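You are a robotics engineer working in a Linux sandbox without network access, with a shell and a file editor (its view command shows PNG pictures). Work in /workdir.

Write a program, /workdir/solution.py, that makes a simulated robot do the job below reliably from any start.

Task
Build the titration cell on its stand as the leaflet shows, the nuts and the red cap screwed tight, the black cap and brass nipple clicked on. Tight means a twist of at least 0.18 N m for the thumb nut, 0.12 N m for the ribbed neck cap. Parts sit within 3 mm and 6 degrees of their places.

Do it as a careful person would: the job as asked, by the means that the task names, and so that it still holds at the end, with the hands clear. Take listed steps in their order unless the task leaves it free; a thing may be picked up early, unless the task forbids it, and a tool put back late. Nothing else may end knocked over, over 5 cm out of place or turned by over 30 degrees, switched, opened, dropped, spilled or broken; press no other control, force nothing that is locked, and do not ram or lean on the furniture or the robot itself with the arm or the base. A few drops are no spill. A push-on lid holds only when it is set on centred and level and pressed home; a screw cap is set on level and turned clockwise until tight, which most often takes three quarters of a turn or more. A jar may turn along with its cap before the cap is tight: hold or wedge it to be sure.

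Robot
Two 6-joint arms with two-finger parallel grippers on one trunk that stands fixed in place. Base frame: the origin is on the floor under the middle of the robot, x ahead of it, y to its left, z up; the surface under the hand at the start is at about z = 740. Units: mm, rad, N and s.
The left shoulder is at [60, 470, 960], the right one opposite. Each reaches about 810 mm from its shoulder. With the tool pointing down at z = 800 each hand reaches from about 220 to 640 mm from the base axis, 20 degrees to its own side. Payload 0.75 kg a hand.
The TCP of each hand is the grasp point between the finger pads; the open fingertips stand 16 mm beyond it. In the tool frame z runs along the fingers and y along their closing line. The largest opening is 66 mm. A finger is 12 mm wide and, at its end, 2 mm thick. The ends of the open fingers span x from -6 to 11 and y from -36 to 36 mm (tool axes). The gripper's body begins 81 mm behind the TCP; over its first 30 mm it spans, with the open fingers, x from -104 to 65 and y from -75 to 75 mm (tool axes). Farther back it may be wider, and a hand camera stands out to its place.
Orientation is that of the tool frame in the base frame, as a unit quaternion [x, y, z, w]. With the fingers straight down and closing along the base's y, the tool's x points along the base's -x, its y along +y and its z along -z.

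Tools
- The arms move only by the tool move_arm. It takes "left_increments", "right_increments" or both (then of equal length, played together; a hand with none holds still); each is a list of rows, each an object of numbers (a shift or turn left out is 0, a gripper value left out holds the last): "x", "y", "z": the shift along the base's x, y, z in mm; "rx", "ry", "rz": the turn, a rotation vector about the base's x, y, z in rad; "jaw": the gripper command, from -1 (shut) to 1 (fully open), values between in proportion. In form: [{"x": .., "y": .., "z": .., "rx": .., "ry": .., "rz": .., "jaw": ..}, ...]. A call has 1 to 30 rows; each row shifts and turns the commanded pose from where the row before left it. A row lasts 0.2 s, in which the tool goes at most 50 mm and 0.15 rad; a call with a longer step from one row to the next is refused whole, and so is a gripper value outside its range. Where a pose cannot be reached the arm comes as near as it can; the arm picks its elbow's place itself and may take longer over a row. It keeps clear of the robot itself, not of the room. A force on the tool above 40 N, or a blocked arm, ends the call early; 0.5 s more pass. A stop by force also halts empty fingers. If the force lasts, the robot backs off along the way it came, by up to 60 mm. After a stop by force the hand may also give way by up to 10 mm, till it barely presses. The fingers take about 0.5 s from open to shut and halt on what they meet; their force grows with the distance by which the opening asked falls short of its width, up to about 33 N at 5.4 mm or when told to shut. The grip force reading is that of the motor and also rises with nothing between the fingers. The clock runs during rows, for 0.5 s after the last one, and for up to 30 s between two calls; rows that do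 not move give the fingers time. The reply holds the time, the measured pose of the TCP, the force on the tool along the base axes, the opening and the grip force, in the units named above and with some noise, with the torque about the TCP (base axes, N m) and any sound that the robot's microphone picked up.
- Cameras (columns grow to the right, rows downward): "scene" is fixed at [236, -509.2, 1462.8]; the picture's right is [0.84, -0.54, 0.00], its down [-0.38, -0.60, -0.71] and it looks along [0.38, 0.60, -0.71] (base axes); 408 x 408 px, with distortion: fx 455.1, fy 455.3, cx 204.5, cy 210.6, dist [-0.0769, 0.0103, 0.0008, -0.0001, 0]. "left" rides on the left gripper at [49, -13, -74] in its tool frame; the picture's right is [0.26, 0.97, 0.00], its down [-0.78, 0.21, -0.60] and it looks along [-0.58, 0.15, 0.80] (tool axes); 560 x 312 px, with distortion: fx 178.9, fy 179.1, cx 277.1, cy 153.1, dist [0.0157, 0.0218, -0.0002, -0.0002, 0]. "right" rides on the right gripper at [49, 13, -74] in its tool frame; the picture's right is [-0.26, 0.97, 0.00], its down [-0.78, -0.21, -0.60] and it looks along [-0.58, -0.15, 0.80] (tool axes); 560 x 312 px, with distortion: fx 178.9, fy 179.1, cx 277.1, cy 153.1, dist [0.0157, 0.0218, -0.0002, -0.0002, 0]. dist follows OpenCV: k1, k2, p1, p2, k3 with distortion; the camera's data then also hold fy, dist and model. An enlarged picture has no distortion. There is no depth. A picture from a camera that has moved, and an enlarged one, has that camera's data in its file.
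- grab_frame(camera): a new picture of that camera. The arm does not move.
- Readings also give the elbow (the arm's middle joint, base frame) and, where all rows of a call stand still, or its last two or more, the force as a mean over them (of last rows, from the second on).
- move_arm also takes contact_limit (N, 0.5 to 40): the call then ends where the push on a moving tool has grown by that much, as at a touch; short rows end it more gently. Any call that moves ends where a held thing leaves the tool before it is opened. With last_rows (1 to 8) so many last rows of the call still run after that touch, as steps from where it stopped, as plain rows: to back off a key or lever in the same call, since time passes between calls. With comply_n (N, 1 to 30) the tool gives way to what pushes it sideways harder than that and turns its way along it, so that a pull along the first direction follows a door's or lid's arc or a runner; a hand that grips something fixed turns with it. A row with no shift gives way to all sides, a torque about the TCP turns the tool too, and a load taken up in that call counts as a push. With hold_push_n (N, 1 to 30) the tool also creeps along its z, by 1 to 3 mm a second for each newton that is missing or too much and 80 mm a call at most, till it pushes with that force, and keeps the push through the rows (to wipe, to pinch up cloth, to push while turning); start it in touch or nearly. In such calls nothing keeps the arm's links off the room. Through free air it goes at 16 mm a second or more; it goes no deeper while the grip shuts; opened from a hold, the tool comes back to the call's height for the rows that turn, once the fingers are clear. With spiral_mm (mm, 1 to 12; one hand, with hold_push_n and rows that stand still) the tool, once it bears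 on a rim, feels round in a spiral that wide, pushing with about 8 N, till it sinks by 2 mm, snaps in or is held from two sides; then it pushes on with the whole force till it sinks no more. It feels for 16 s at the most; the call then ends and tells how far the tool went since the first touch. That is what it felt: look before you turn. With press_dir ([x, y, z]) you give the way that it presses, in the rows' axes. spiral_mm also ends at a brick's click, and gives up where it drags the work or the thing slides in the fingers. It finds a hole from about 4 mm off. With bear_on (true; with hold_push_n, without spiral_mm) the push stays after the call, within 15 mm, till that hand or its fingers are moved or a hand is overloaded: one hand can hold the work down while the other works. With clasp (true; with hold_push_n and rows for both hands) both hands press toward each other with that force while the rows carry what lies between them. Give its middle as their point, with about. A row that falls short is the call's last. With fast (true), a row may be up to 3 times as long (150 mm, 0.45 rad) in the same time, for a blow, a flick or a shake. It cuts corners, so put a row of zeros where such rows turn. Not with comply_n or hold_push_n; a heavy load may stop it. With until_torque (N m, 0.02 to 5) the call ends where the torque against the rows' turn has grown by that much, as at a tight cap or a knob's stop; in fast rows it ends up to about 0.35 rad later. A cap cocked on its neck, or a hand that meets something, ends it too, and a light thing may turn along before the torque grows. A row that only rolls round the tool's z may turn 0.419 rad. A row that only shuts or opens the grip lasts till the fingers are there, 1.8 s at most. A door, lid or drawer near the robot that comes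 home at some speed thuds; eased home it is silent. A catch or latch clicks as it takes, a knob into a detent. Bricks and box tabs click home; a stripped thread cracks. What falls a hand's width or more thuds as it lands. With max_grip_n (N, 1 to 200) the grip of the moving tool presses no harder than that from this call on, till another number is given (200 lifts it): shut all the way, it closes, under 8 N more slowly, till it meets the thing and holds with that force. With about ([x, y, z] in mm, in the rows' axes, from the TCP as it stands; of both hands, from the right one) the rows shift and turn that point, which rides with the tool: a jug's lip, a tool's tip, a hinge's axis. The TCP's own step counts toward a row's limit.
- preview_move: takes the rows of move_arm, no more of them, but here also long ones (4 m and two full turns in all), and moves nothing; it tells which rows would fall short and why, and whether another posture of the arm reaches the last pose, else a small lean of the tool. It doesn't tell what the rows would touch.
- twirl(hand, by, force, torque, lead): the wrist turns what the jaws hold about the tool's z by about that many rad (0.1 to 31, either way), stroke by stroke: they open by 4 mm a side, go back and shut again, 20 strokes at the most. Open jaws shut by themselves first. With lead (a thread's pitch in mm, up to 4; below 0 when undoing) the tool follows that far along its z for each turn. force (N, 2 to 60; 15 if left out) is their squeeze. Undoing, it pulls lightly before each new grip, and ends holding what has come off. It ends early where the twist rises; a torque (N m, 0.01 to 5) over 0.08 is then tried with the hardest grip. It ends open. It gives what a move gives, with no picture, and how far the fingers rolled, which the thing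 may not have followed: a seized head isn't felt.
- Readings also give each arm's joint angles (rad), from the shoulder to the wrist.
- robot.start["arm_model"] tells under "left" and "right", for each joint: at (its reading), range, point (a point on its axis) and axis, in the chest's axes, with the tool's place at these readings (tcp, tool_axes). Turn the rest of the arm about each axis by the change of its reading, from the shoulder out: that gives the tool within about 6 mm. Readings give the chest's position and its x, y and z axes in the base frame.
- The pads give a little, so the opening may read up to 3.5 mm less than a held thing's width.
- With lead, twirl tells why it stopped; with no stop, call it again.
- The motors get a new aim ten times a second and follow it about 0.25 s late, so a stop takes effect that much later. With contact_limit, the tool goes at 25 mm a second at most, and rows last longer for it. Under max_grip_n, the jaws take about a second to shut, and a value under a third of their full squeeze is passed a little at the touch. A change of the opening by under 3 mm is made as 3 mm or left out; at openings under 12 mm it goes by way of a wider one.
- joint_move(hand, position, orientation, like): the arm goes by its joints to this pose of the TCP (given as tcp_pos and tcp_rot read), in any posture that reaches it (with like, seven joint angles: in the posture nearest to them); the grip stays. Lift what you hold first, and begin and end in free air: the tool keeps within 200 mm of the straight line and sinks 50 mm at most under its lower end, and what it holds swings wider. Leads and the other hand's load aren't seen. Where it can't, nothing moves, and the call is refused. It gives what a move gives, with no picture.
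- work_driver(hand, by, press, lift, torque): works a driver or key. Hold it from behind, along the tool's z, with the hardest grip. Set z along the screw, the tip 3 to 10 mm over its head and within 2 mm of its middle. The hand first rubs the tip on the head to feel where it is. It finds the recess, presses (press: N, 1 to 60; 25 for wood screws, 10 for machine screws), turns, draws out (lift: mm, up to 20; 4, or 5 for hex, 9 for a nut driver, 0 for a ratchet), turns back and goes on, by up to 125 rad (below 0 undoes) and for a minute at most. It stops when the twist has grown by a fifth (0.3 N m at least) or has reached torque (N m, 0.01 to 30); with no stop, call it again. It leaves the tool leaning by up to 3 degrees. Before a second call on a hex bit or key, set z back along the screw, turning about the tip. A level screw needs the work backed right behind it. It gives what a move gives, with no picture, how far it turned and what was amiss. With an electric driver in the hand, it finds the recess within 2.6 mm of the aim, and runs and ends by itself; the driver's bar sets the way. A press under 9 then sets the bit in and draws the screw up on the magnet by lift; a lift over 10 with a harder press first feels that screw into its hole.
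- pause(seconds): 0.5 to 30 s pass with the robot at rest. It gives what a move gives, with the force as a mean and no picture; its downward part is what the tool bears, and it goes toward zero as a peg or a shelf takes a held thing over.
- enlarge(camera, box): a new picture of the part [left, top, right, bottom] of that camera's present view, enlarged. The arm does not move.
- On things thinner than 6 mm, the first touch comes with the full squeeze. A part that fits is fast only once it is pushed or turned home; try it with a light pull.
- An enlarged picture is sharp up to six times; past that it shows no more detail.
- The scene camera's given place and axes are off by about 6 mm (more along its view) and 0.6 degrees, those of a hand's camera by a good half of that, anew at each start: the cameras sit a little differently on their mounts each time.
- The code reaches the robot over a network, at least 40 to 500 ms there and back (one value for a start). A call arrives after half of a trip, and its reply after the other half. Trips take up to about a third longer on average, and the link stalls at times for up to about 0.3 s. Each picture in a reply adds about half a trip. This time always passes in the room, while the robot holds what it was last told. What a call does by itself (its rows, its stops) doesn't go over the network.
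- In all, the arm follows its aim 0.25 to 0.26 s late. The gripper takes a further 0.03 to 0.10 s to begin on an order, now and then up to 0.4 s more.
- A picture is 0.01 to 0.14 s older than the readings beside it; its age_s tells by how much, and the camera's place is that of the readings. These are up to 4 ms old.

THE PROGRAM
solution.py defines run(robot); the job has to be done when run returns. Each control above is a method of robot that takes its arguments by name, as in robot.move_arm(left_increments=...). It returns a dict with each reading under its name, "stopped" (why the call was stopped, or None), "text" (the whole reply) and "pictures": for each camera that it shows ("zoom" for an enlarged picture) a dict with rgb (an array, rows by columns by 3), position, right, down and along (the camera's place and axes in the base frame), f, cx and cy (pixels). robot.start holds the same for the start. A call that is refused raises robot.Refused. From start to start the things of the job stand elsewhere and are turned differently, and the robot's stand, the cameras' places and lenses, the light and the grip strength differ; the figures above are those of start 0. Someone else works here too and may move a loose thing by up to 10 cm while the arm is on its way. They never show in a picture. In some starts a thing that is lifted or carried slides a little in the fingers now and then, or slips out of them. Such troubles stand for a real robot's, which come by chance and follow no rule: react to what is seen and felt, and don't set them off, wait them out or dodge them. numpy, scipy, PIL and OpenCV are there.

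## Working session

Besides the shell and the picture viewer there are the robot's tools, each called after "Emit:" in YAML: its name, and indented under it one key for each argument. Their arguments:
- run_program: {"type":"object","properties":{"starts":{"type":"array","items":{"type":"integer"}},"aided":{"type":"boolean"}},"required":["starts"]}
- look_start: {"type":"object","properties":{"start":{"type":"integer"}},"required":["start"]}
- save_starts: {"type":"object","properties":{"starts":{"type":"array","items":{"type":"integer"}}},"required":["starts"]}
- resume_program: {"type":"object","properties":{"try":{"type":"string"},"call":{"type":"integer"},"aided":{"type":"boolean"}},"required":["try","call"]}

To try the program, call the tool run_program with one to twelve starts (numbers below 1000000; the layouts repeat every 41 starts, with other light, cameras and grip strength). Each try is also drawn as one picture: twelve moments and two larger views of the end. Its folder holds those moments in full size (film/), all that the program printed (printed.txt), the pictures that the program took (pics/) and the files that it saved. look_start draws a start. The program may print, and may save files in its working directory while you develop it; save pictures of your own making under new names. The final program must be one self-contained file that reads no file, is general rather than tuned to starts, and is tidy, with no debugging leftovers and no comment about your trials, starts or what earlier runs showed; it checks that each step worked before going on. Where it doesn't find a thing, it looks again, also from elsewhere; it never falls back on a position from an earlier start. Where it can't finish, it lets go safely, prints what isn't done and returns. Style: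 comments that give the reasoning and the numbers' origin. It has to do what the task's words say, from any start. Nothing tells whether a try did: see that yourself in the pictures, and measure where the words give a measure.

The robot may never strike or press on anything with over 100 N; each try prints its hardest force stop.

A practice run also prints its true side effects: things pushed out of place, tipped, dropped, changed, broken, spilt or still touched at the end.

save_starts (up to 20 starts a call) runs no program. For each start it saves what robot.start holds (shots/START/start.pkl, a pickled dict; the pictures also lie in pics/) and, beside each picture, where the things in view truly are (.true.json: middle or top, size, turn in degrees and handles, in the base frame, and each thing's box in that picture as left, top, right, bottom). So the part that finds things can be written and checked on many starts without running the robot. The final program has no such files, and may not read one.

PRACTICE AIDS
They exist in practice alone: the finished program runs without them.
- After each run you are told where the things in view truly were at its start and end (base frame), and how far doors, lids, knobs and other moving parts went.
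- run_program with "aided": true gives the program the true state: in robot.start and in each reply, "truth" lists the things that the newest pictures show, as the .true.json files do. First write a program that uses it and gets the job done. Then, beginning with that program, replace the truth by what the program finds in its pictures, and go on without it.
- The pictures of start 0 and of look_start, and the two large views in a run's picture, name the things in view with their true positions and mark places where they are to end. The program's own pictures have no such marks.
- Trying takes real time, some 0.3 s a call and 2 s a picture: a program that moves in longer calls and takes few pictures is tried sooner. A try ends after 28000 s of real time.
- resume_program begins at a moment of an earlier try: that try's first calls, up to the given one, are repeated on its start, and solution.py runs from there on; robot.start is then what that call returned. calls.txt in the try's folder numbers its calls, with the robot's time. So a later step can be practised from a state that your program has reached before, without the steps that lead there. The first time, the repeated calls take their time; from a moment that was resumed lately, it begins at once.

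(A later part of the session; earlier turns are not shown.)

```bash
cd /workdir; ls; wc -l src/*.py dev/*.py; cat src/10_geometry.py src/20_parts.py
```

```text
dev
pics
runs
shots
solution.py
src
start0
   203 src/10_geometry.py
   132 src/20_parts.py
   132 src/30_belief.py
   239 src/40_arm.py
   237 src/50_vision.py
   175 src/60_bench.py
   179 src/80_skills.py
    60 src/82_fasten.py
    51 dev/aid.py
     6 dev/build.py
  1357 dev/core.py
    43 dev/dims.py
    38 dev/fitdims.py
    10 dev/fits.py
    47 dev/harness.py
   125 dev/kin.py
    23 dev/live.py
    19 dev/mont.py
    43 dev/off.py
     5 dev/offl.py
    28 dev/parts.py
    14 dev/rec.py
    33 dev/sv.py
   191 dev/vis.py
  3390 total
import itertools

import cv2
import numpy as np
from scipy.spatial import ConvexHull
from scipy.spatial.transform import Rotation

EX, EY, EZ = np.eye(3)
DEG = np.pi / 180


class Trouble(Exception):
    """A step cannot be done; the text says what is amiss."""


# ----------------------------------------------------------------------------
# Geometry. Lengths are in mm and angles in rad; a pose is a pair (p, R).
# ----------------------------------------------------------------------------

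def norm(v):
    return np.linalg.norm(v, axis=-1)


def unit(v):
    v = np.asarray(v, float)
    return v / np.maximum(norm(v), 1e-12)[..., None]


def wrap(angle):
    return (angle + np.pi) % (2 * np.pi) - np.pi


def turn(w):
    """The rotation matrix of a rotation vector."""
    return cv2.Rodrigues(np.asarray(w, float))[0]


def rotvec(R):
    return Rotation.from_matrix(R).as_rotvec()


def ry(angle):
    c, s = np.cos(angle), np.sin(angle)
    return np.array([[c, 0, s], [0, 1, 0], [-s, 0, c]])


def rz(angle):
    c, s = np.cos(angle), np.sin(angle)
    return np.array([[c, -s, 0], [s, c, 0], [0, 0, 1]])


def bearing(v):
    return np.arctan2(v[1], v[0])


def swing(a, b):
    """The shortest rotation that takes the direction a to the direction b."""
    axis = np.cross(a, b)
    return turn(unit(axis) * np.arctan2(norm(axis), np.dot(a, b)))


def lean(R):
    """The angle between a frame's z and its parent's."""
    return np.arccos(np.clip(R[2, 2], -1, 1))


def tool(azimuth, tilt, roll=0.0):
    """A hand pointing down, its fingers then swung out by tilt toward azimuth."""
    return rz(azimuth) @ ry(np.pi - tilt) @ rz(roll)


def twist_map(p, R, about):
    """Takes a small shift and turn of the point p, in the axes R, to the
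    shift of the point `about` and the turn, in the base's axes."""
    return np.block([[R, np.cross(R.T, about - p).T], [np.zeros((3, 3)), R]])


class Lathe:
    """A solid of revolution about z: a closed profile of (radius, height),
    running outward along the bottom, up the outside and back over the top.

    glass: hides nothing.  plain: corners that leave no line in a picture.
    lines: further circles that do.  drawn=False: only blocks views and moves.
    """

    def __init__(self, profile, at=(0, 0, 0), glass=False, plain=(), lines=(), drawn=True):
        self.profile, self.at = np.array(profile, float), np.array(at, float)
        self.glass, self.plain, self.lines, self.drawn = glass, plain, lines, drawn
        self.sides = np.roll(self.profile, -1, 0) - self.profile
        self.radius = self.profile[:, 0].max()
        self.corners = self.at + list(itertools.product(
            (-self.radius, self.radius), (-self.radius, self.radius),
            (self.profile[:, 1].min(), self.profile[:, 1].max())))

    def edges(self, eye, step):
        """Points, tangents and outward normals of its circles and its outline."""
        def ring(r, z, normal, a):
            c, s = np.cos(a), np.sin(a)
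            return (np.stack([r * c, r * s, z + 0 * a], 1), np.stack([-s, c, 0 * a], 1),
                    np.stack([normal[0] * c, normal[0] * s, normal[1] + 0 * a], 1))

        def around(r):
            count = max(12, int(2 * np.pi * r / step))
            return (np.arange(count) + 0.5) * 2 * np.pi / count

        eye = eye - self.at
        normals = unit(self.sides[:, ::-1] * [1, -1])
        found = [ring(r, z, (0.7, 0.7), around(r)) for r, z in self.lines]
        for i, ((r, z), side, normal) in enumerate(zip(self.profile, self.sides, normals)):
            if r > 0 and i not in self.plain:
                found.append(ring(r, z, unit(normal + normals[i - 1]), around(r)))
            # The outline of a cone is the two lines where a ray just grazes it.
            if side[1] > 0.5 * step:
                cos = (r - normal[1] * (eye[2] - z) / normal[0]) / max(norm(eye[:2]), 1e-6)
                count = max(1, int(norm(side) / step))
                k = (np.arange(count) + 0.5) / count
                for sign in (1, -1) if abs(cos) < 1 else ():
                    a = np.full(count, bearing(eye) + sign * np.arccos(cos))
                    P, _, N = ring(r + k * side[0], z + k * side[1], normal, a)
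                    found.append((P, ring(0, 0, unit(side), a)[2], N))
        P, T, N = (np.vstack(a) for a in zip(*found))
        return P + self.at, T, N

    def hides(self, eye, P):
        """Which of the sight lines from the eye to the points it cuts."""
        hidden = np.zeros(len(P), bool)
        o, d = eye - self.at, P - eye
        dd, od, oo = (d[:, :2] ** 2).sum(1) + 1e-9, d[:, :2] @ o[:2], o[:2] @ o[:2]
        near = np.flatnonzero(oo - od * od / dd < self.radius ** 2)
        if self.glass or not len(near):
            return hidden
        dd, od, dz = dd[near], od[near], d[near, 2] + 1e-9
        for (r0, z0), (r1, z1) in zip(self.profile, self.profile + self.sides):
            if abs(z1 - z0) < 1e-6:
                t = (z0 - o[2]) / dz
                rr = oo + 2 * t * od + t * t * dd
                hidden[near] |= (t > 0) & (t < 1) & ((rr - r0 * r0) * (rr - r1 * r1) < 0)
            elif r0 + r1 > 0:
                k = (r1 - r0) / (z1 - z0)
                m = r0 + k * (o[2] - z0)
                a, b = dd - (k * dz) ** 2 + 1e-12, od - m * k * dz
                square = b * b - a * (oo - m * m)
                for sign in (1, -1):
                    t = (sign * np.sqrt(np.maximum(square, 0)) - b) / a
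                    z = o[2] + t * dz
                    hidden[near] |= (square > 0) & (t > 0) & (t < 1) & ((z - z0) * (z - z1) < 0)
        return hidden

    def distance(self, P):
        """From the points to its surface; below zero inside."""
        d = (np.c_[norm((P - self.at)[:, :2]), P[:, 2] - self.at[2]])[:, None] - self.profile
        t = np.clip((d * self.sides).sum(2) / ((self.sides ** 2).sum(1) + 1e-9), 0, 1)
        level = d[..., 1] / (self.sides[:, 1] + 1e-9)
        crossed = (level >= 0) & (level < 1) & (d[..., 0] < level * self.sides[:, 0])
        return norm(d - t[..., None] * self.sides).min(1) * np.where(crossed.sum(1) % 2, -1, 1)


class Hull:
    """The convex solid spanned by some corners. It blocks views and moves."""
    drawn = False

    def __init__(self, corners):
        self.corners = np.array(corners, float)
        self.mesh = ConvexHull(self.corners)
        self.planes = np.unique(self.mesh.equations.round(6), axis=0)

    def hides(self, eye, P):
        rate = (P - eye) @ self.planes[:, :3].T + 1e-9
        t = -(self.planes[:, :3] @ eye + self.planes[:, 3]) / rate
        enter = np.where(rate < 0, t, 0).max(1)
        return np.maximum(enter, 0) < np.where(rate > 0, t, 1).min(1).clip(max=1)

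    def distance(self, P):
        return (P @ self.planes[:, :3].T + self.planes[:, 3]).max(1)


class Block(Hull):
    """A box between two corners. Rounded edges show only as its outline."""

    def __init__(self, low, high, drawn=True, rounding=0.0):
        self.middle, self.half = np.add(high, low) / 2, np.subtract(high, low) / 2
        self.drawn, self.rounding = drawn, rounding
        signs = np.array(list(itertools.product((1, -1), repeat=3)))
        super().__init__(np.vstack([self.middle + signs * (self.half - rounding * (1 - axis))
                                    for axis in np.eye(3)[:3 if rounding else 1]]))

    def edges(self, eye, step):
        found, axes, inner = [(np.zeros((0, 3)),) * 3], np.eye(3), self.half - self.rounding
        for a, s1, s2 in itertools.product(range(3), (1, -1), (1, -1)):
            count = max(1, int(2 * inner[a] / step))
            k = (2 * np.arange(count)[:, None] + 1) / count - 1
            side = s1 * axes[a - 1] + s2 * axes[a - 2]
            at, normal = self.middle + side * inner, 0.7 * side
            if self.rounding:
                normal = unit(np.cross(axes[a], at - eye))
                normal *= np.sign(normal @ side)
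            if (normal * side >= 0).all():
                found.append((at + self.rounding * normal + k * axes[a] * inner, axes[a] + 0 * k, normal + 0 * k))
        return tuple(np.vstack(a) for a in zip(*found))

    def distance(self, P):
        out = abs(P - self.middle) - self.half
        return norm(np.maximum(out, 0)) + np.minimum(out.max(1), 0)


def skin(solid, step):
    """Points about `step` apart on a solid's surface."""
    found = []
    if isinstance(solid, Lathe):
        for corner, side in zip(solid.profile, solid.sides):
            for r, z in np.linspace(corner, corner + side, 2 + int(norm(side) / step))[1:]:
                a = np.linspace(0, 2 * np.pi, 1 + int(2 * np.pi * r / step), endpoint=False)
                found.append(solid.at + np.c_[r * np.cos(a), r * np.sin(a), z + 0 * a])
        return np.vstack(found)
    for triangle in solid.corners[solid.mesh.simplices]:
        n = 1 + int(2 * norm(triangle - triangle[[1, 2, 0]]).max() / step)
        found.append(np.array([(i, j, n - i - j) for i in range(n + 1) for j in range(n + 1 - i)]) / n @ triangle)
    P = np.vstack(found)
    return np.vstack([solid.corners, P[np.unique((P // step).astype(int), axis=0, return_index=True)[1]]])


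# ----------------------------------------------------------------------------
# The parts. Their sizes were measured by fitting outlines to enlarged pictures.
# A part's origin lies on its axis, in the face that bears it when it is fitted.
# ----------------------------------------------------------------------------

TABLE = 740.0


class Grip:
    """Where the fingers take a thing.

    band: the heights between which they may hold it.  width: its thickness there.
    at: the upright line that they close on.  wall: or the radius of a wall round
    that line.  along: the one azimuth that flat faces leave to the hand.
    """

    def __init__(self, band, width, at=(0, 0), wall=0.0, along=None):
        self.band, self.width, self.at, self.wall, self.along = band, width, at, wall, along

    def poses(self, azimuth, tilt):
        """The hand in the thing's axes: the fingers' lowest corner at the foot of
        the band, and the middle of the pads (x = 3.5) on the line."""
        low, high = self.band
        middle, R = (low + min(high, low + 16)) / 2, tool(azimuth, tilt)
        deep = 16 - (middle - low - 5 * np.sin(tilt)) / np.cos(tilt)
        # A tilted finger crosses a round wall in a chord, whose middle lies farther back.
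        ahead = rz(azimuth)[:, 0] * (high - low) * tilt ** 2 * (self.wall > 0)
        return [(np.array([*self.at, middle]) + ahead - R @ [3.5, y, deep], R) for y in {self.wall, -self.wall}]


class Kind:
    """What is alike in all things of one sort. keyed: its turn about z matters."""

    def __init__(self, solids, grip=None, keyed=False):
        self.solids, self.grip, self.keyed = solids, grip, keyed
        self.skin = np.vstack([skin(s, 3 + np.ptp(s.corners[:, 0]) / 30) for s in solids])
        self.foot, self.top = self.skin[:, 2].min(), self.skin[:, 2].max()
        self.radius = norm(self.skin[:, :2]).max()


def tube(bore, outside, low, high, **options):
    return Lathe([(bore, low), (outside, low), (outside, high), (bore, high)], **options)


def rod(*outline, **options):
    """A solid through these (radius, height) corners, from the bottom up."""
    return Lathe([(0, outline[0][1]), *outline, (0, outline[-1][1])], **options)


def mark(radius, height, x, y):
    """A circle that shows on a face."""
    return Lathe([(0, height - 0.1), (radius, height), (0, height)], (x, y, 0), glass=True)


PORTS = {"green": (-16.5, -16.5), "yellow": (16.5, 16.5), "blue": (-16.5, 16.5)}
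NECK = (16.5, -16.5)
POSTS = ((-55, 0), (55, 0))

STAND = Kind([Block((-74.9, -64.8, 0), (74.9, 64.8, 40), rounding=3.8),
              Lathe([(26.53, 40), (33.8, 40), (33.8, 52), (28.45, 52), (26.53, 50)])]
             + [rod((3.95, 40), (3.95, 144.7), (2.8, 147), at=(*at, 0)) for at in POSTS],
             Grip((43, 52), 7.3, wall=30.15), keyed=True)
TRAY = Kind([Block((-105.4, -52.4, 0), (110, 47.9, 10))], keyed=True)
RACK = Kind([Block((-105, -20, 78), (105, 20, 89.7)), Block((-105, -35, 0), (105, 35, 7)),
             Block((-105, -20, 7), (-97, 20, 78)), Block((97, -20, 7), (105, 20, 78))], keyed=True)

HEAD = Kind([Block((-37, -37, 0), (37, 37, 14)), Block((37, -17, 0), (71, 17, 14)),
             Block((-71, -17, 0), (-37, 17, 14)), tube(5.3, 7.5, 14, 28, at=(*NECK, 0), plain=(0,))]
            + [mark(4.6, 14, *at) for at in POSTS]
            + [mark(r, 14, *at) for at in PORTS.values() for r in (8.63, 14.45)],
            Grip((16.5, 28), 15.5, at=NECK), keyed=True)
EAR = Grip((2, 14), 34, at=(-61, 0), along=0.0)
CUP = Kind([Lathe([(0, 0), (25, 0), (25, 16), (33, 28), (33, 74.6), (31, 74.6), (31, 29), (23, 17), (23, 3), (0, 3)],
                  glass=True, plain=(2, 3, 5, 6, 7, 8), lines=[(33, z) for z in (34.5, 46.5, 58.5)])],
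           Grip((62, 74.6), 3.5, wall=32))
GASKET = Kind([Lathe([(35.2, -6), (37.4, -6), (37.4, 3.9), (30.2, 3.9), (30.2, 0), (35.2, 0)])],
              Grip((-3.5, 3.9), 7.2, wall=33.8))
SPACER = Kind([Lathe([(4.4, 0), (8.92, 0), (8.92, 79.3), (6.2, 79.3), (4.4, 77)])], Grip((52, 75), 17.8))
STIR_BAR = Kind([rod((2.5, 0), (4.05, 2), (4.05, 23), (2.5, 25), plain=(2, 3))], Grip((15, 23), 8.1))
NUT = Kind([Lathe([(4.3, 0), (8.3, 0), (8.3, 4.9), (13.8, 4.9), (13.8, 15.7), (4.3, 15.7)])],
           Grip((3.5, 15.7), 27.6))
SEPTUM = Kind([rod((4.8, -9.6), (4.8, 0), (7.55, 0), (7.55, 5.1))], Grip((0, 5.1), 15.1))
RED_CAP = Kind([Lathe([(8.3, 0), (12.43, 0), (12.43, 19.9), (4.4, 19.9), (4.4, 17), (8.3, 17)])],
               Grip((6, 19.9), 24.8))
SLEEVE = Kind([Lathe([(5.55, -12.5), (8.2, -12.5), (8.2, 0), (10.44, 0), (10.44, 8.5), (7.3, 8.5), (5.55, 6.5)])],
              Grip((1.5, 8.5), 20.9))
GAS_INLET = Kind([rod((8.86, 0), (8.86, 19.7), (3.96, 19.7), (3.96, 27), (3, 28)),
                  rod((2.5, -74), (2.5, -25), (4.8, -20), (4.8, 0))], Grip((6, 19.7), 17.7))
INDICATOR = Kind([rod((8.9, 0), (8.9, 23.8), (3.96, 23.8), (3.96, 31), (3, 32)),
                  rod((3, -72), (4.8, -70), (4.8, 0), glass=True)], Grip((8, 23.8), 17.8))
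GENERATOR = Kind([Lathe([(0, 0), (9.41, 0), (9.41, 27), (6.22, 27), (5.04, 25.8), (5.04, 14), (0, 14)],
                        lines=[(9.41, 13.5)]),
                  rod((3, -74), (4.8, -72), (4.8, 0), glass=True)], Grip((10, 27), 18.8))
NIPPLE = Kind([Lathe([(4.2, 0), (7.48, 0), (7.48, 12.7), (2.9, 12.7), (2.9, 20), (2.2, 25.1), (0, 25.1), (0, 9),
                      (4.2, 9)], plain=(4,), lines=[(7.48, 8.6)])], Grip((3, 12.7), 15))
BLACK_CAP = Kind([Lathe([(4.2, 0), (7.97, 0), (7.97, 14.9), (6, 17), (0, 17), (0, 9), (4.2, 9)],
                        lines=[(7.97, 9.2)])], Grip((3.5, 14.9), 15.9))
BEAD_TUBE = Kind([rod((4.6, -11), (4.6, 0), (9, 0), (10.5, 2.8), (10.5, 33), (8, 37.2), plain=(4, 5)),
                  tube(5.5, 8, 37.2, 47.3, glass=True)], Grip((14, 32), 21))
STOPPER = Kind([rod((4.8, -10), (4.8, 0), (7.87, 0), (7.87, 11.2))], Grip((2, 11.2), 15.7))

# The gripper in the tool's axes, carved from pictures of it. A finger's y
# counts from its inner face.
FINGER = Hull([(x, y, z) for z, xs, ys in (
    (16, (-1.5, 8.5), (0, 2)), (0, (-8, 12.5), (0, 8.5)), (-30, (-21, 22), (2, 22)),
    (-48, (-28, 30), (4, 25.5)), (-70, (-21, 22), (5, 27))) for x in xs for y in ys])
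PALM = [Hull([(i * x, j * y, z) for x, y in ((22, 75), (38, 30)) for i in (1, -1) for j in (1, -1)
              for z in (-70, -106)]),
        Block((-38, -32, -200), (38, 32, -106), drawn=False),
        Block((-104, -30, -150), (-38, 30, -92), drawn=False),
        Block((40, -24, -92), (63, 24, -68), drawn=False)]
FINGER_SKIN = np.vstack([(P := skin(FINGER, 2.5))[P[:, 2] > -5], (P := skin(FINGER, 6))[P[:, 2] <= -5]])
PALM_SKIN = np.vstack([skin(solid, 9) for solid in PALM])
LINK = rod((45, -45), (45, 345), drawn=False)
```

```bash
cd /workdir; cat src/30_belief.py src/40_arm.py
```

```text
# ----------------------------------------------------------------------------
# What is known, and how well. One Kalman filter holds the errors of the arms'
# readings, of the cameras' mounts and of the place of every thing, so that
# each picture both finds things and calibrates the robot.
# ----------------------------------------------------------------------------

class Belief:
    def __init__(self):
        self.cov = np.zeros((0, 0))
        self.owners = []

    def enlist(self, owner, spread):
        first = len(self.cov)
        owner.belief, owner.states = self, slice(first, first + len(spread))
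        self.cov = np.pad(self.cov, (0, len(spread)))
        self.owners.append(owner)
        self.reset(owner.states, spread)

    def reset(self, states, spread):
        self.fade(states, 0.0, spread)

    def fade(self, states, keep, spread):
        """Keeps a share of what is known of these states; the rest is new chance."""
        self.cov[states] *= keep
        self.cov[:, states] *= keep
        self.cov[states, states] += (1 - keep ** 2) * np.diag(np.square(spread))

    def update(self, A, prior, found, information):
        """The quantities A x, whose covariance was `prior`, came out as
        `found` in a fit that added this much information."""
        gain = np.linalg.solve(prior, A @ self.cov).T
        after = np.linalg.inv(np.linalg.inv(prior) + information)
        change = gain @ found
        self.cov -= gain @ (prior - after) @ gain.T
        self.cov = (self.cov + self.cov.T) / 2
        for owner in self.owners:
            owner.absorb(change[owner.states])


class Frame:
    """A pose in a parent's axes; its six states are a shift and a turn."""

    def __init__(self, belief, parent, p, R, spread):
        self.parent, self.p, self.R = parent, np.array(p, float), np.array(R, float)
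        belief.enlist(self, spread)

    def base(self):
        return self.parent.pose() if self.parent else (np.zeros(3), np.eye(3))

    def pose(self):
        p, R = self.base()
        return p + R @ self.p, R @ self.R

    def point(self, *local):
        p, R = self.pose()
        return p + R @ local

    def jacobian(self, about):
        """How the states shift the point `about` of this frame, and turn it."""
        J = self.parent.jacobian(about) if self.parent else np.zeros((6, len(self.belief.cov)))
        p, R = self.base()
        J[:, self.states] += twist_map(p + R @ self.p, R, about)
        return J

    def absorb(self, change):
        self.p, self.R = self.p + change[:3], turn(change[3:]) @ self.R

    def put(self, parent, p, R, spread):
        self.parent, self.p, self.R = parent, np.array(p, float), np.array(R, float)
        self.belief.reset(self.states, spread)

    def hand_to(self, parent, spread):
        """Stays where it is, but goes with another parent from now on."""
        (p, R), (p0, R0) = self.pose(), parent.pose()
        self.put(parent, (p - p0) @ R0, R0.T @ R, spread)

    def loosen(self, spread):
        self.belief.cov[self.states, self.states] += np.diag(np.square(spread))

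    def rides_on(self, other):
        return self is other or (self.parent is not None and self.parent.rides_on(other))


class Body:
    """Solids at a pose."""

    def __init__(self, solids, p, R):
        self.solids, self.p, self.R = solids, p, R
        self.corners = np.vstack([s.corners for s in solids]) @ R.T + p
        low, high = self.corners.min(0), self.corners.max(0)
        self.middle, self.size = (low + high) / 2, norm(high - low) / 2

    def moved(self, twist, about):
        W = turn(twist[3:])
        return Body(self.solids, about + W @ (self.p - about) + twist[:3], W @ self.R)

    def local(self, P):
        return (P - self.p) @ self.R

    def edges(self, eye, step):
        found = [s.edges(self.local(eye), step) for s in self.solids if s.drawn]
        P, T, N = (np.vstack(a) @ self.R.T for a in zip(*found))
        return P + self.p, T, N

    def hides(self, eye, P):
        hidden = np.zeros(len(P), bool)
        near = np.flatnonzero(norm(np.cross(unit(P - eye), self.middle - eye)) < self.size)
        for solid in self.solids if len(near) else ():
            hidden[near] |= solid.hides(self.local(eye), self.local(P[near]))
        return hidden

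    def clearance(self, P, far):
        """The least distance to the points, or `far` if that is less."""
        Q = self.local(P[norm(P - self.middle) < self.size + far])
        for solid in self.solids if len(Q) else ():
            near = ((Q > solid.corners.min(0) - far) & (Q < solid.corners.max(0) + far)).all(1)
            if near.any():
                far = min(far, solid.distance(Q[near]).min())
        return far


class Thing(Frame):
    """A thing of the job. Its origin is the middle of its underside."""

    def __init__(self, belief, name, kind):
        super().__init__(belief, None, np.zeros(3), np.eye(3), np.zeros(6))
        self.name, self.kind = name, kind

    def body(self):
        return Body(self.kind.solids, *self.pose())


# ----------------------------------------------------------------------------
# The arms.
# ----------------------------------------------------------------------------

# Link lengths and the upper arm's crook, as they follow from the joints'
# points in robot.start["arm_model"].
UPPER_ARM, FOREARM, HAND, CROOK = 305.85, 300.0, 199.8, 0.19597
OPENING = 66.0

# How far the real hand may be from the readings. The task's "2 to 6 degrees"
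# are mostly fixed offsets of the joints; then come bending under the arm's
# weight (rad per N m) and the shoulder's place and lean.
ARM_SPREAD = [0.035] * 6 + [0, 3e-4, 5e-4, 5e-3, 5e-3, 0] + [2, 2, 2, 0.004, 0.004, 0]
# What that model leaves over; it is new after about 100 mm of travel.
SLACK_SPREAD = [0.25] * 3 + [0.0015] * 3

# A joint stops short of its aim: it sags (rad per N m of weight), and its
# friction holds it back against the way it moves (rad, and rad per N m).
# These are first guesses; Arm.lag learns the rest from the readings.
SAG = np.array([0, -2.4, -1.3, -15, 0, 0]) / 1000
DRAG = np.array([2.6, 7.0, 7.5, 2.0, 3.0, 3.0]) / 1000
LOAD_DRAG = np.array([0, 1.2, 0, 0, 0, 0]) / 1000
# The joints' stiffness (N m per rad), from their lag while the hand presses.
STIFFNESS = np.array([180, 250, 550, 25, 40, 19])


class Arm:
    """Steers the real hand, not the command, and is the frame of that hand."""
    parent = None
    rides_on = Frame.rides_on
    point = Frame.point

    def __init__(self, robot, belief, side):
        self.robot, self.side, self.sign = robot, side, 1 if side == "right" else -1
        model = robot.start["arm_model"][side]
        self.shoulder = np.add(model["point"][1], robot.start["chest position"])
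        self.limits = np.delete(model["range"], 2, 0)      # the third joint is a dummy
        self.q = np.delete(model["at"], 2)
        self.gap, self.force = robot.start[side + "_finger_gap"], np.zeros(3)
        self.errors = np.zeros(len(ARM_SPREAD) + len(SLACK_SPREAD))
        belief.enlist(self, ARM_SPREAD + SLACK_SPREAD)
        self.way, self.lag = np.ones(6), np.zeros((2, 6))
        self.aim = self.command = self.other = None

    # --- kinematics ---

    def chain(self, q):
        """The hand's pose, and each joint's axis and a point on it."""
        swung = rz(self.sign * q[0])
        elbow = self.shoulder + swung @ ry(q[1] + CROOK)[:, 2] * UPPER_ARM
        fore = swung @ ry(q[1] + q[2])
        wrist = elbow + fore[:, 2] * FOREARM
        rolled = fore @ rz(self.sign * q[3])
        R = rolled @ ry(q[4]) @ rz(self.sign * q[5])
        axes = np.array([self.sign * EZ, swung[:, 1], swung[:, 1],
                         self.sign * fore[:, 2], rolled[:, 1], self.sign * R[:, 2]])
        pivots = np.array([self.shoulder, self.shoulder, elbow, wrist, wrist, wrist])
        return wrist + R[:, 2] * HAND, R, axes, pivots

    def rates(self, q):
        p, _, axes, pivots = self.chain(q)
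        return np.vstack([np.cross(axes, p - pivots).T, axes.T])

    def weight(self, q):
        """Torque of the arm's weight at each joint (N m), from rough masses (kg)."""
        _, R, axes, pivots = self.chain(q)
        shoulder, elbow, wrist = pivots[1:4]
        places = np.array([(shoulder + elbow) / 2, (elbow + wrist) / 2, wrist, wrist + 80 * R[:, 2]])
        masses = np.array([1.2, 1.0, 0.4, 0.9]) * (np.arange(6)[:, None] <= [1, 2, 3, 5])
        moments = masses @ places - masses.sum(1)[:, None] * pivots
        return -9.81e-3 * (moments[:, 1] * axes[:, 0] - moments[:, 0] * axes[:, 1])

    def bent(self, q):
        return q + self.errors[:6] + self.errors[6:12] * self.weight(q)

    def pose(self, q=None):
        """Where the real hand is at these readings."""
        p, R, _, _ = self.chain(self.bent(self.q if q is None else q))
        W, e = turn(self.errors[15:18]), self.errors
        return self.shoulder + W @ (p - self.shoulder) + e[12:15] + e[18:21], turn(e[21:]) @ W @ R

    def solve(self, p, R):
        """The readings at which the real hand has this pose; None if out of reach."""
        W, e = turn(self.errors[15:18]), self.errors
        R = W.T @ turn(-e[21:]) @ R
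        wrist = (p - e[12:15] - e[18:21] - self.shoulder) @ W - R[:, 2] * HAND
        cos = (wrist @ wrist - UPPER_ARM ** 2 - FOREARM ** 2) / (2 * UPPER_ARM * FOREARM)
        # Nearly straight, the elbow answers a mm with a degree; folded up, the
        # hand comes too near the upper arm and the trunk.
        if not -0.75 < cos < 0.985:
            return None
        bend = np.arccos(cos)
        rise = (np.arctan2(norm(wrist[:2]), wrist[2])
                - np.arctan2(FOREARM * np.sin(bend), UPPER_ARM + FOREARM * cos))
        M = (rz(bearing(wrist)) @ ry(rise + bend)).T @ R
        flip = 1 if M[0, 2] >= 0 else -1
        q = np.array([self.sign * bearing(wrist), rise - CROOK, bend + CROOK,
                      self.sign * bearing(flip * M[:, 2]), flip * lean(M),
                      self.sign * np.arctan2(flip * M[2, 1], -flip * M[2, 0])])
        q = q - (self.bent(q) - q)
        return q if ((q > self.limits[:, 0] + 0.08) & (q < self.limits[:, 1] - 0.08)).all() else None

    def jacobian(self, about):
        J = np.zeros((6, len(self.belief.cov)))
        p = self.pose()[0]
        at_hand = twist_map(p, np.eye(3), about)
        joints = at_hand @ self.rates(self.bent(self.q))
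        J[:, self.states] = np.hstack([joints, joints * self.weight(self.q),
                                       twist_map(self.shoulder, np.eye(3), about), at_hand])
        return J

    def absorb(self, change):
        self.errors += change

    def bodies(self, q=None):
        """Its two fingers, its palm and its two links."""
        q = self.q if q is None else q
        (p, R), joints = self.pose(q), self.chain(self.bent(q))[3][1:4]
        return ([Body([FINGER], p + s * R[:, 1] * self.gap / 2, R * [1, s, 1]) for s in (1, -1)] + [Body(PALM, p, R)]
                + [Body([LINK], a, swing(EZ, unit(b - a))) for a, b in zip(joints, joints[1:])])

    def sharpened(self, q, p, R=None):
        """Joint readings come in whole mrad; a pose read with them is finer."""
        p0, R0, _, _ = self.chain(q)
        J = self.rates(q)
        A, b = [np.eye(6) / 4e-4, J[:3] / 0.08], [np.zeros(6), (p - p0) / 0.08]
        if R is not None:
            A, b = [np.eye(6) / 4e-3, J[:3] / 0.05, J[3:] / 2e-4], [b[0], (p - p0) / 0.05, rotvec(R @ R0.T) / 2e-4]
        return q + np.linalg.lstsq(np.vstack(A), np.concatenate(b), rcond=None)[0]

    def note(self, reply):
        q = self.sharpened(np.delete(reply[self.side + "_joint angles"], 2), reply[self.side + "_tcp_pos"])
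        keep = np.exp(-norm(self.rates(q) @ (q - self.q) * [1, 1, 1, 200, 200, 200]) / 100)
        self.belief.fade(slice(self.states.stop - 6, self.states.stop), keep, SLACK_SPREAD)
        self.errors[18:] *= keep
        self.q, self.gap = q, reply[self.side + "_finger_gap"]
        self.force = np.array(reply.get(self.side + "_mean force", reply[self.side + "_ft_force"]))

    # --- motion ---

    def call(self, name, **arguments):
        reply = getattr(self.robot, name)(**arguments)
        self.note(reply)
        self.other.note(reply)
        return reply

    def lead(self, q):
        """By how much the aim has to be ahead for the joints to come to q."""
        weight = self.weight(q)
        return (SAG * weight + self.way * (DRAG + LOAD_DRAG * abs(weight))
                + (self.lag[0] * (1 - self.way) + self.lag[1] * (1 + self.way)) / 2)

    def relax(self):
        """Aims at where the hand would stay without friction, so that it neither
        presses on what it holds nor creeps when it is shaken."""
        self.way = np.zeros(6)
        self.send(self.rows([self.q + self.lead(self.q)]))

    def anchor(self):
        """Rows only add to the command, which no reading gives. A joint move
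        to where the hand is makes the command known."""
        self.aim = self.q + self.lead(self.q)
        p, R, _, _ = self.chain(self.aim)
        self.command = p, R
        self.call("joint_move", hand=self.side, position=p.tolist(),
                  orientation=Rotation.from_matrix(R).as_quat().tolist(),
                  like=np.insert(self.aim, 2, 0).tolist())

    def rows(self, aims, most=0.13):
        """Rows through these joint aims, split to stay under 50 mm and `most` rad."""
        rows = []
        for aim in aims:
            steps = np.array([self.rates(q) @ (aim - self.aim) for q in (self.aim, (self.aim + aim) / 2, aim)])
            count = 1 + int(max(norm(steps[:, :3]).max() / 42, norm(steps[:, 3:]).max() / most))
            for q in np.linspace(self.aim, aim, count + 1)[1:]:
                (p, R, _, _), (p0, R0) = self.chain(q), self.command
                # Rounded as the robot rounds them, or the command would drift.
                shift, spin = (p - p0).round(1), (rotvec(R @ R0.T) / DEG).round(2) * DEG
                self.command = p0 + shift, turn(spin) @ R0
                rows.append(dict(zip(("x", "y", "z", "rx", "ry", "rz"), np.r_[shift, spin].tolist())))
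            self.aim = aim
        return rows

    def send(self, rows, **options):
        for first in range(0, len(rows), 30):
            reply = self.call("move_arm", **{self.side + "_increments": rows[first:first + 30]}, **options)
            if reply["stopped"] or "out of reach" in reply["text"]:
                self.anchor()
                break
        return reply

    def follow(self, path, learn=0.6, jaw=None):
        """Through these readings, one to a row, with friction allowed for."""
        aims, last = [], self.q
        for q in path:
            self.way = np.where(abs(q - last) > 5e-4, np.sign(q - last), self.way)
            aims.append(q + self.lead(q))
            last = q
        rows = self.rows(aims)
        if jaw is not None:
            rows[0]["jaw"] = float(2 * jaw / OPENING - 1)
        reply = self.send(rows)
        # Each aim also has some chance error, so only a share of a miss is learnt.
        miss = learn * np.clip(path[-1] - self.q, -0.02, 0.02)
        self.lag += miss * (0.75 + np.outer([-0.25, 0.25], self.way))
        return reply

    def bear(self, q, force):
        """Pushes straight down from q. A goal beyond what the hand touches would
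        not do: the shoulder stays behind, the wrist goes on, and the push is askew."""
        return self.send(self.rows([q + self.lead(q) - force * self.rates(q)[2] / 1000 / STIFFNESS]))

    def roll(self, to, step, **options):
        """Turns the last joint alone, `step` rad to a row; the others rest on their friction."""
        return self.send(self.rows([np.r_[self.aim[:5], self.sign * to]], step), **options)

    def joint_path(self, start, goal, step=30):
        """Evenly in the joints, about `step` mm to a row."""
        change = goal - start
        span = max(norm(self.rates((start + goal) / 2)[:3] @ change), abs(change).max() * 250)
        return list(np.linspace(start, goal, 2 + int(span / step))[1:])

    def line(self, start, goal, step=10):
        """Straight from one pose to another; None if some of it is out of reach."""
        shift, spin = goal[0] - start[0], rotvec(goal[1] @ start[1].T)
        count = 1 + int(max(norm(shift), norm(spin) * 150) / step)
        path = [self.solve(start[0] + k * shift, turn(k * spin) @ start[1])
                for k in np.arange(1, count + 1) / count]
        return None if any(q is None for q in path) else path

    def eased(self, path):
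        """The same path with its last step drawn out, so that nothing overshoots."""
        before = path[-2] if len(path) > 1 else self.q
        return path[:-1] + [before + k * (path[-1] - before) for k in (0.6, 0.9, 1)]

    def jaw(self, opening, **options):
        return self.send([{"jaw": float(2 * min(opening, OPENING) / OPENING - 1)}, {}], **options)
```

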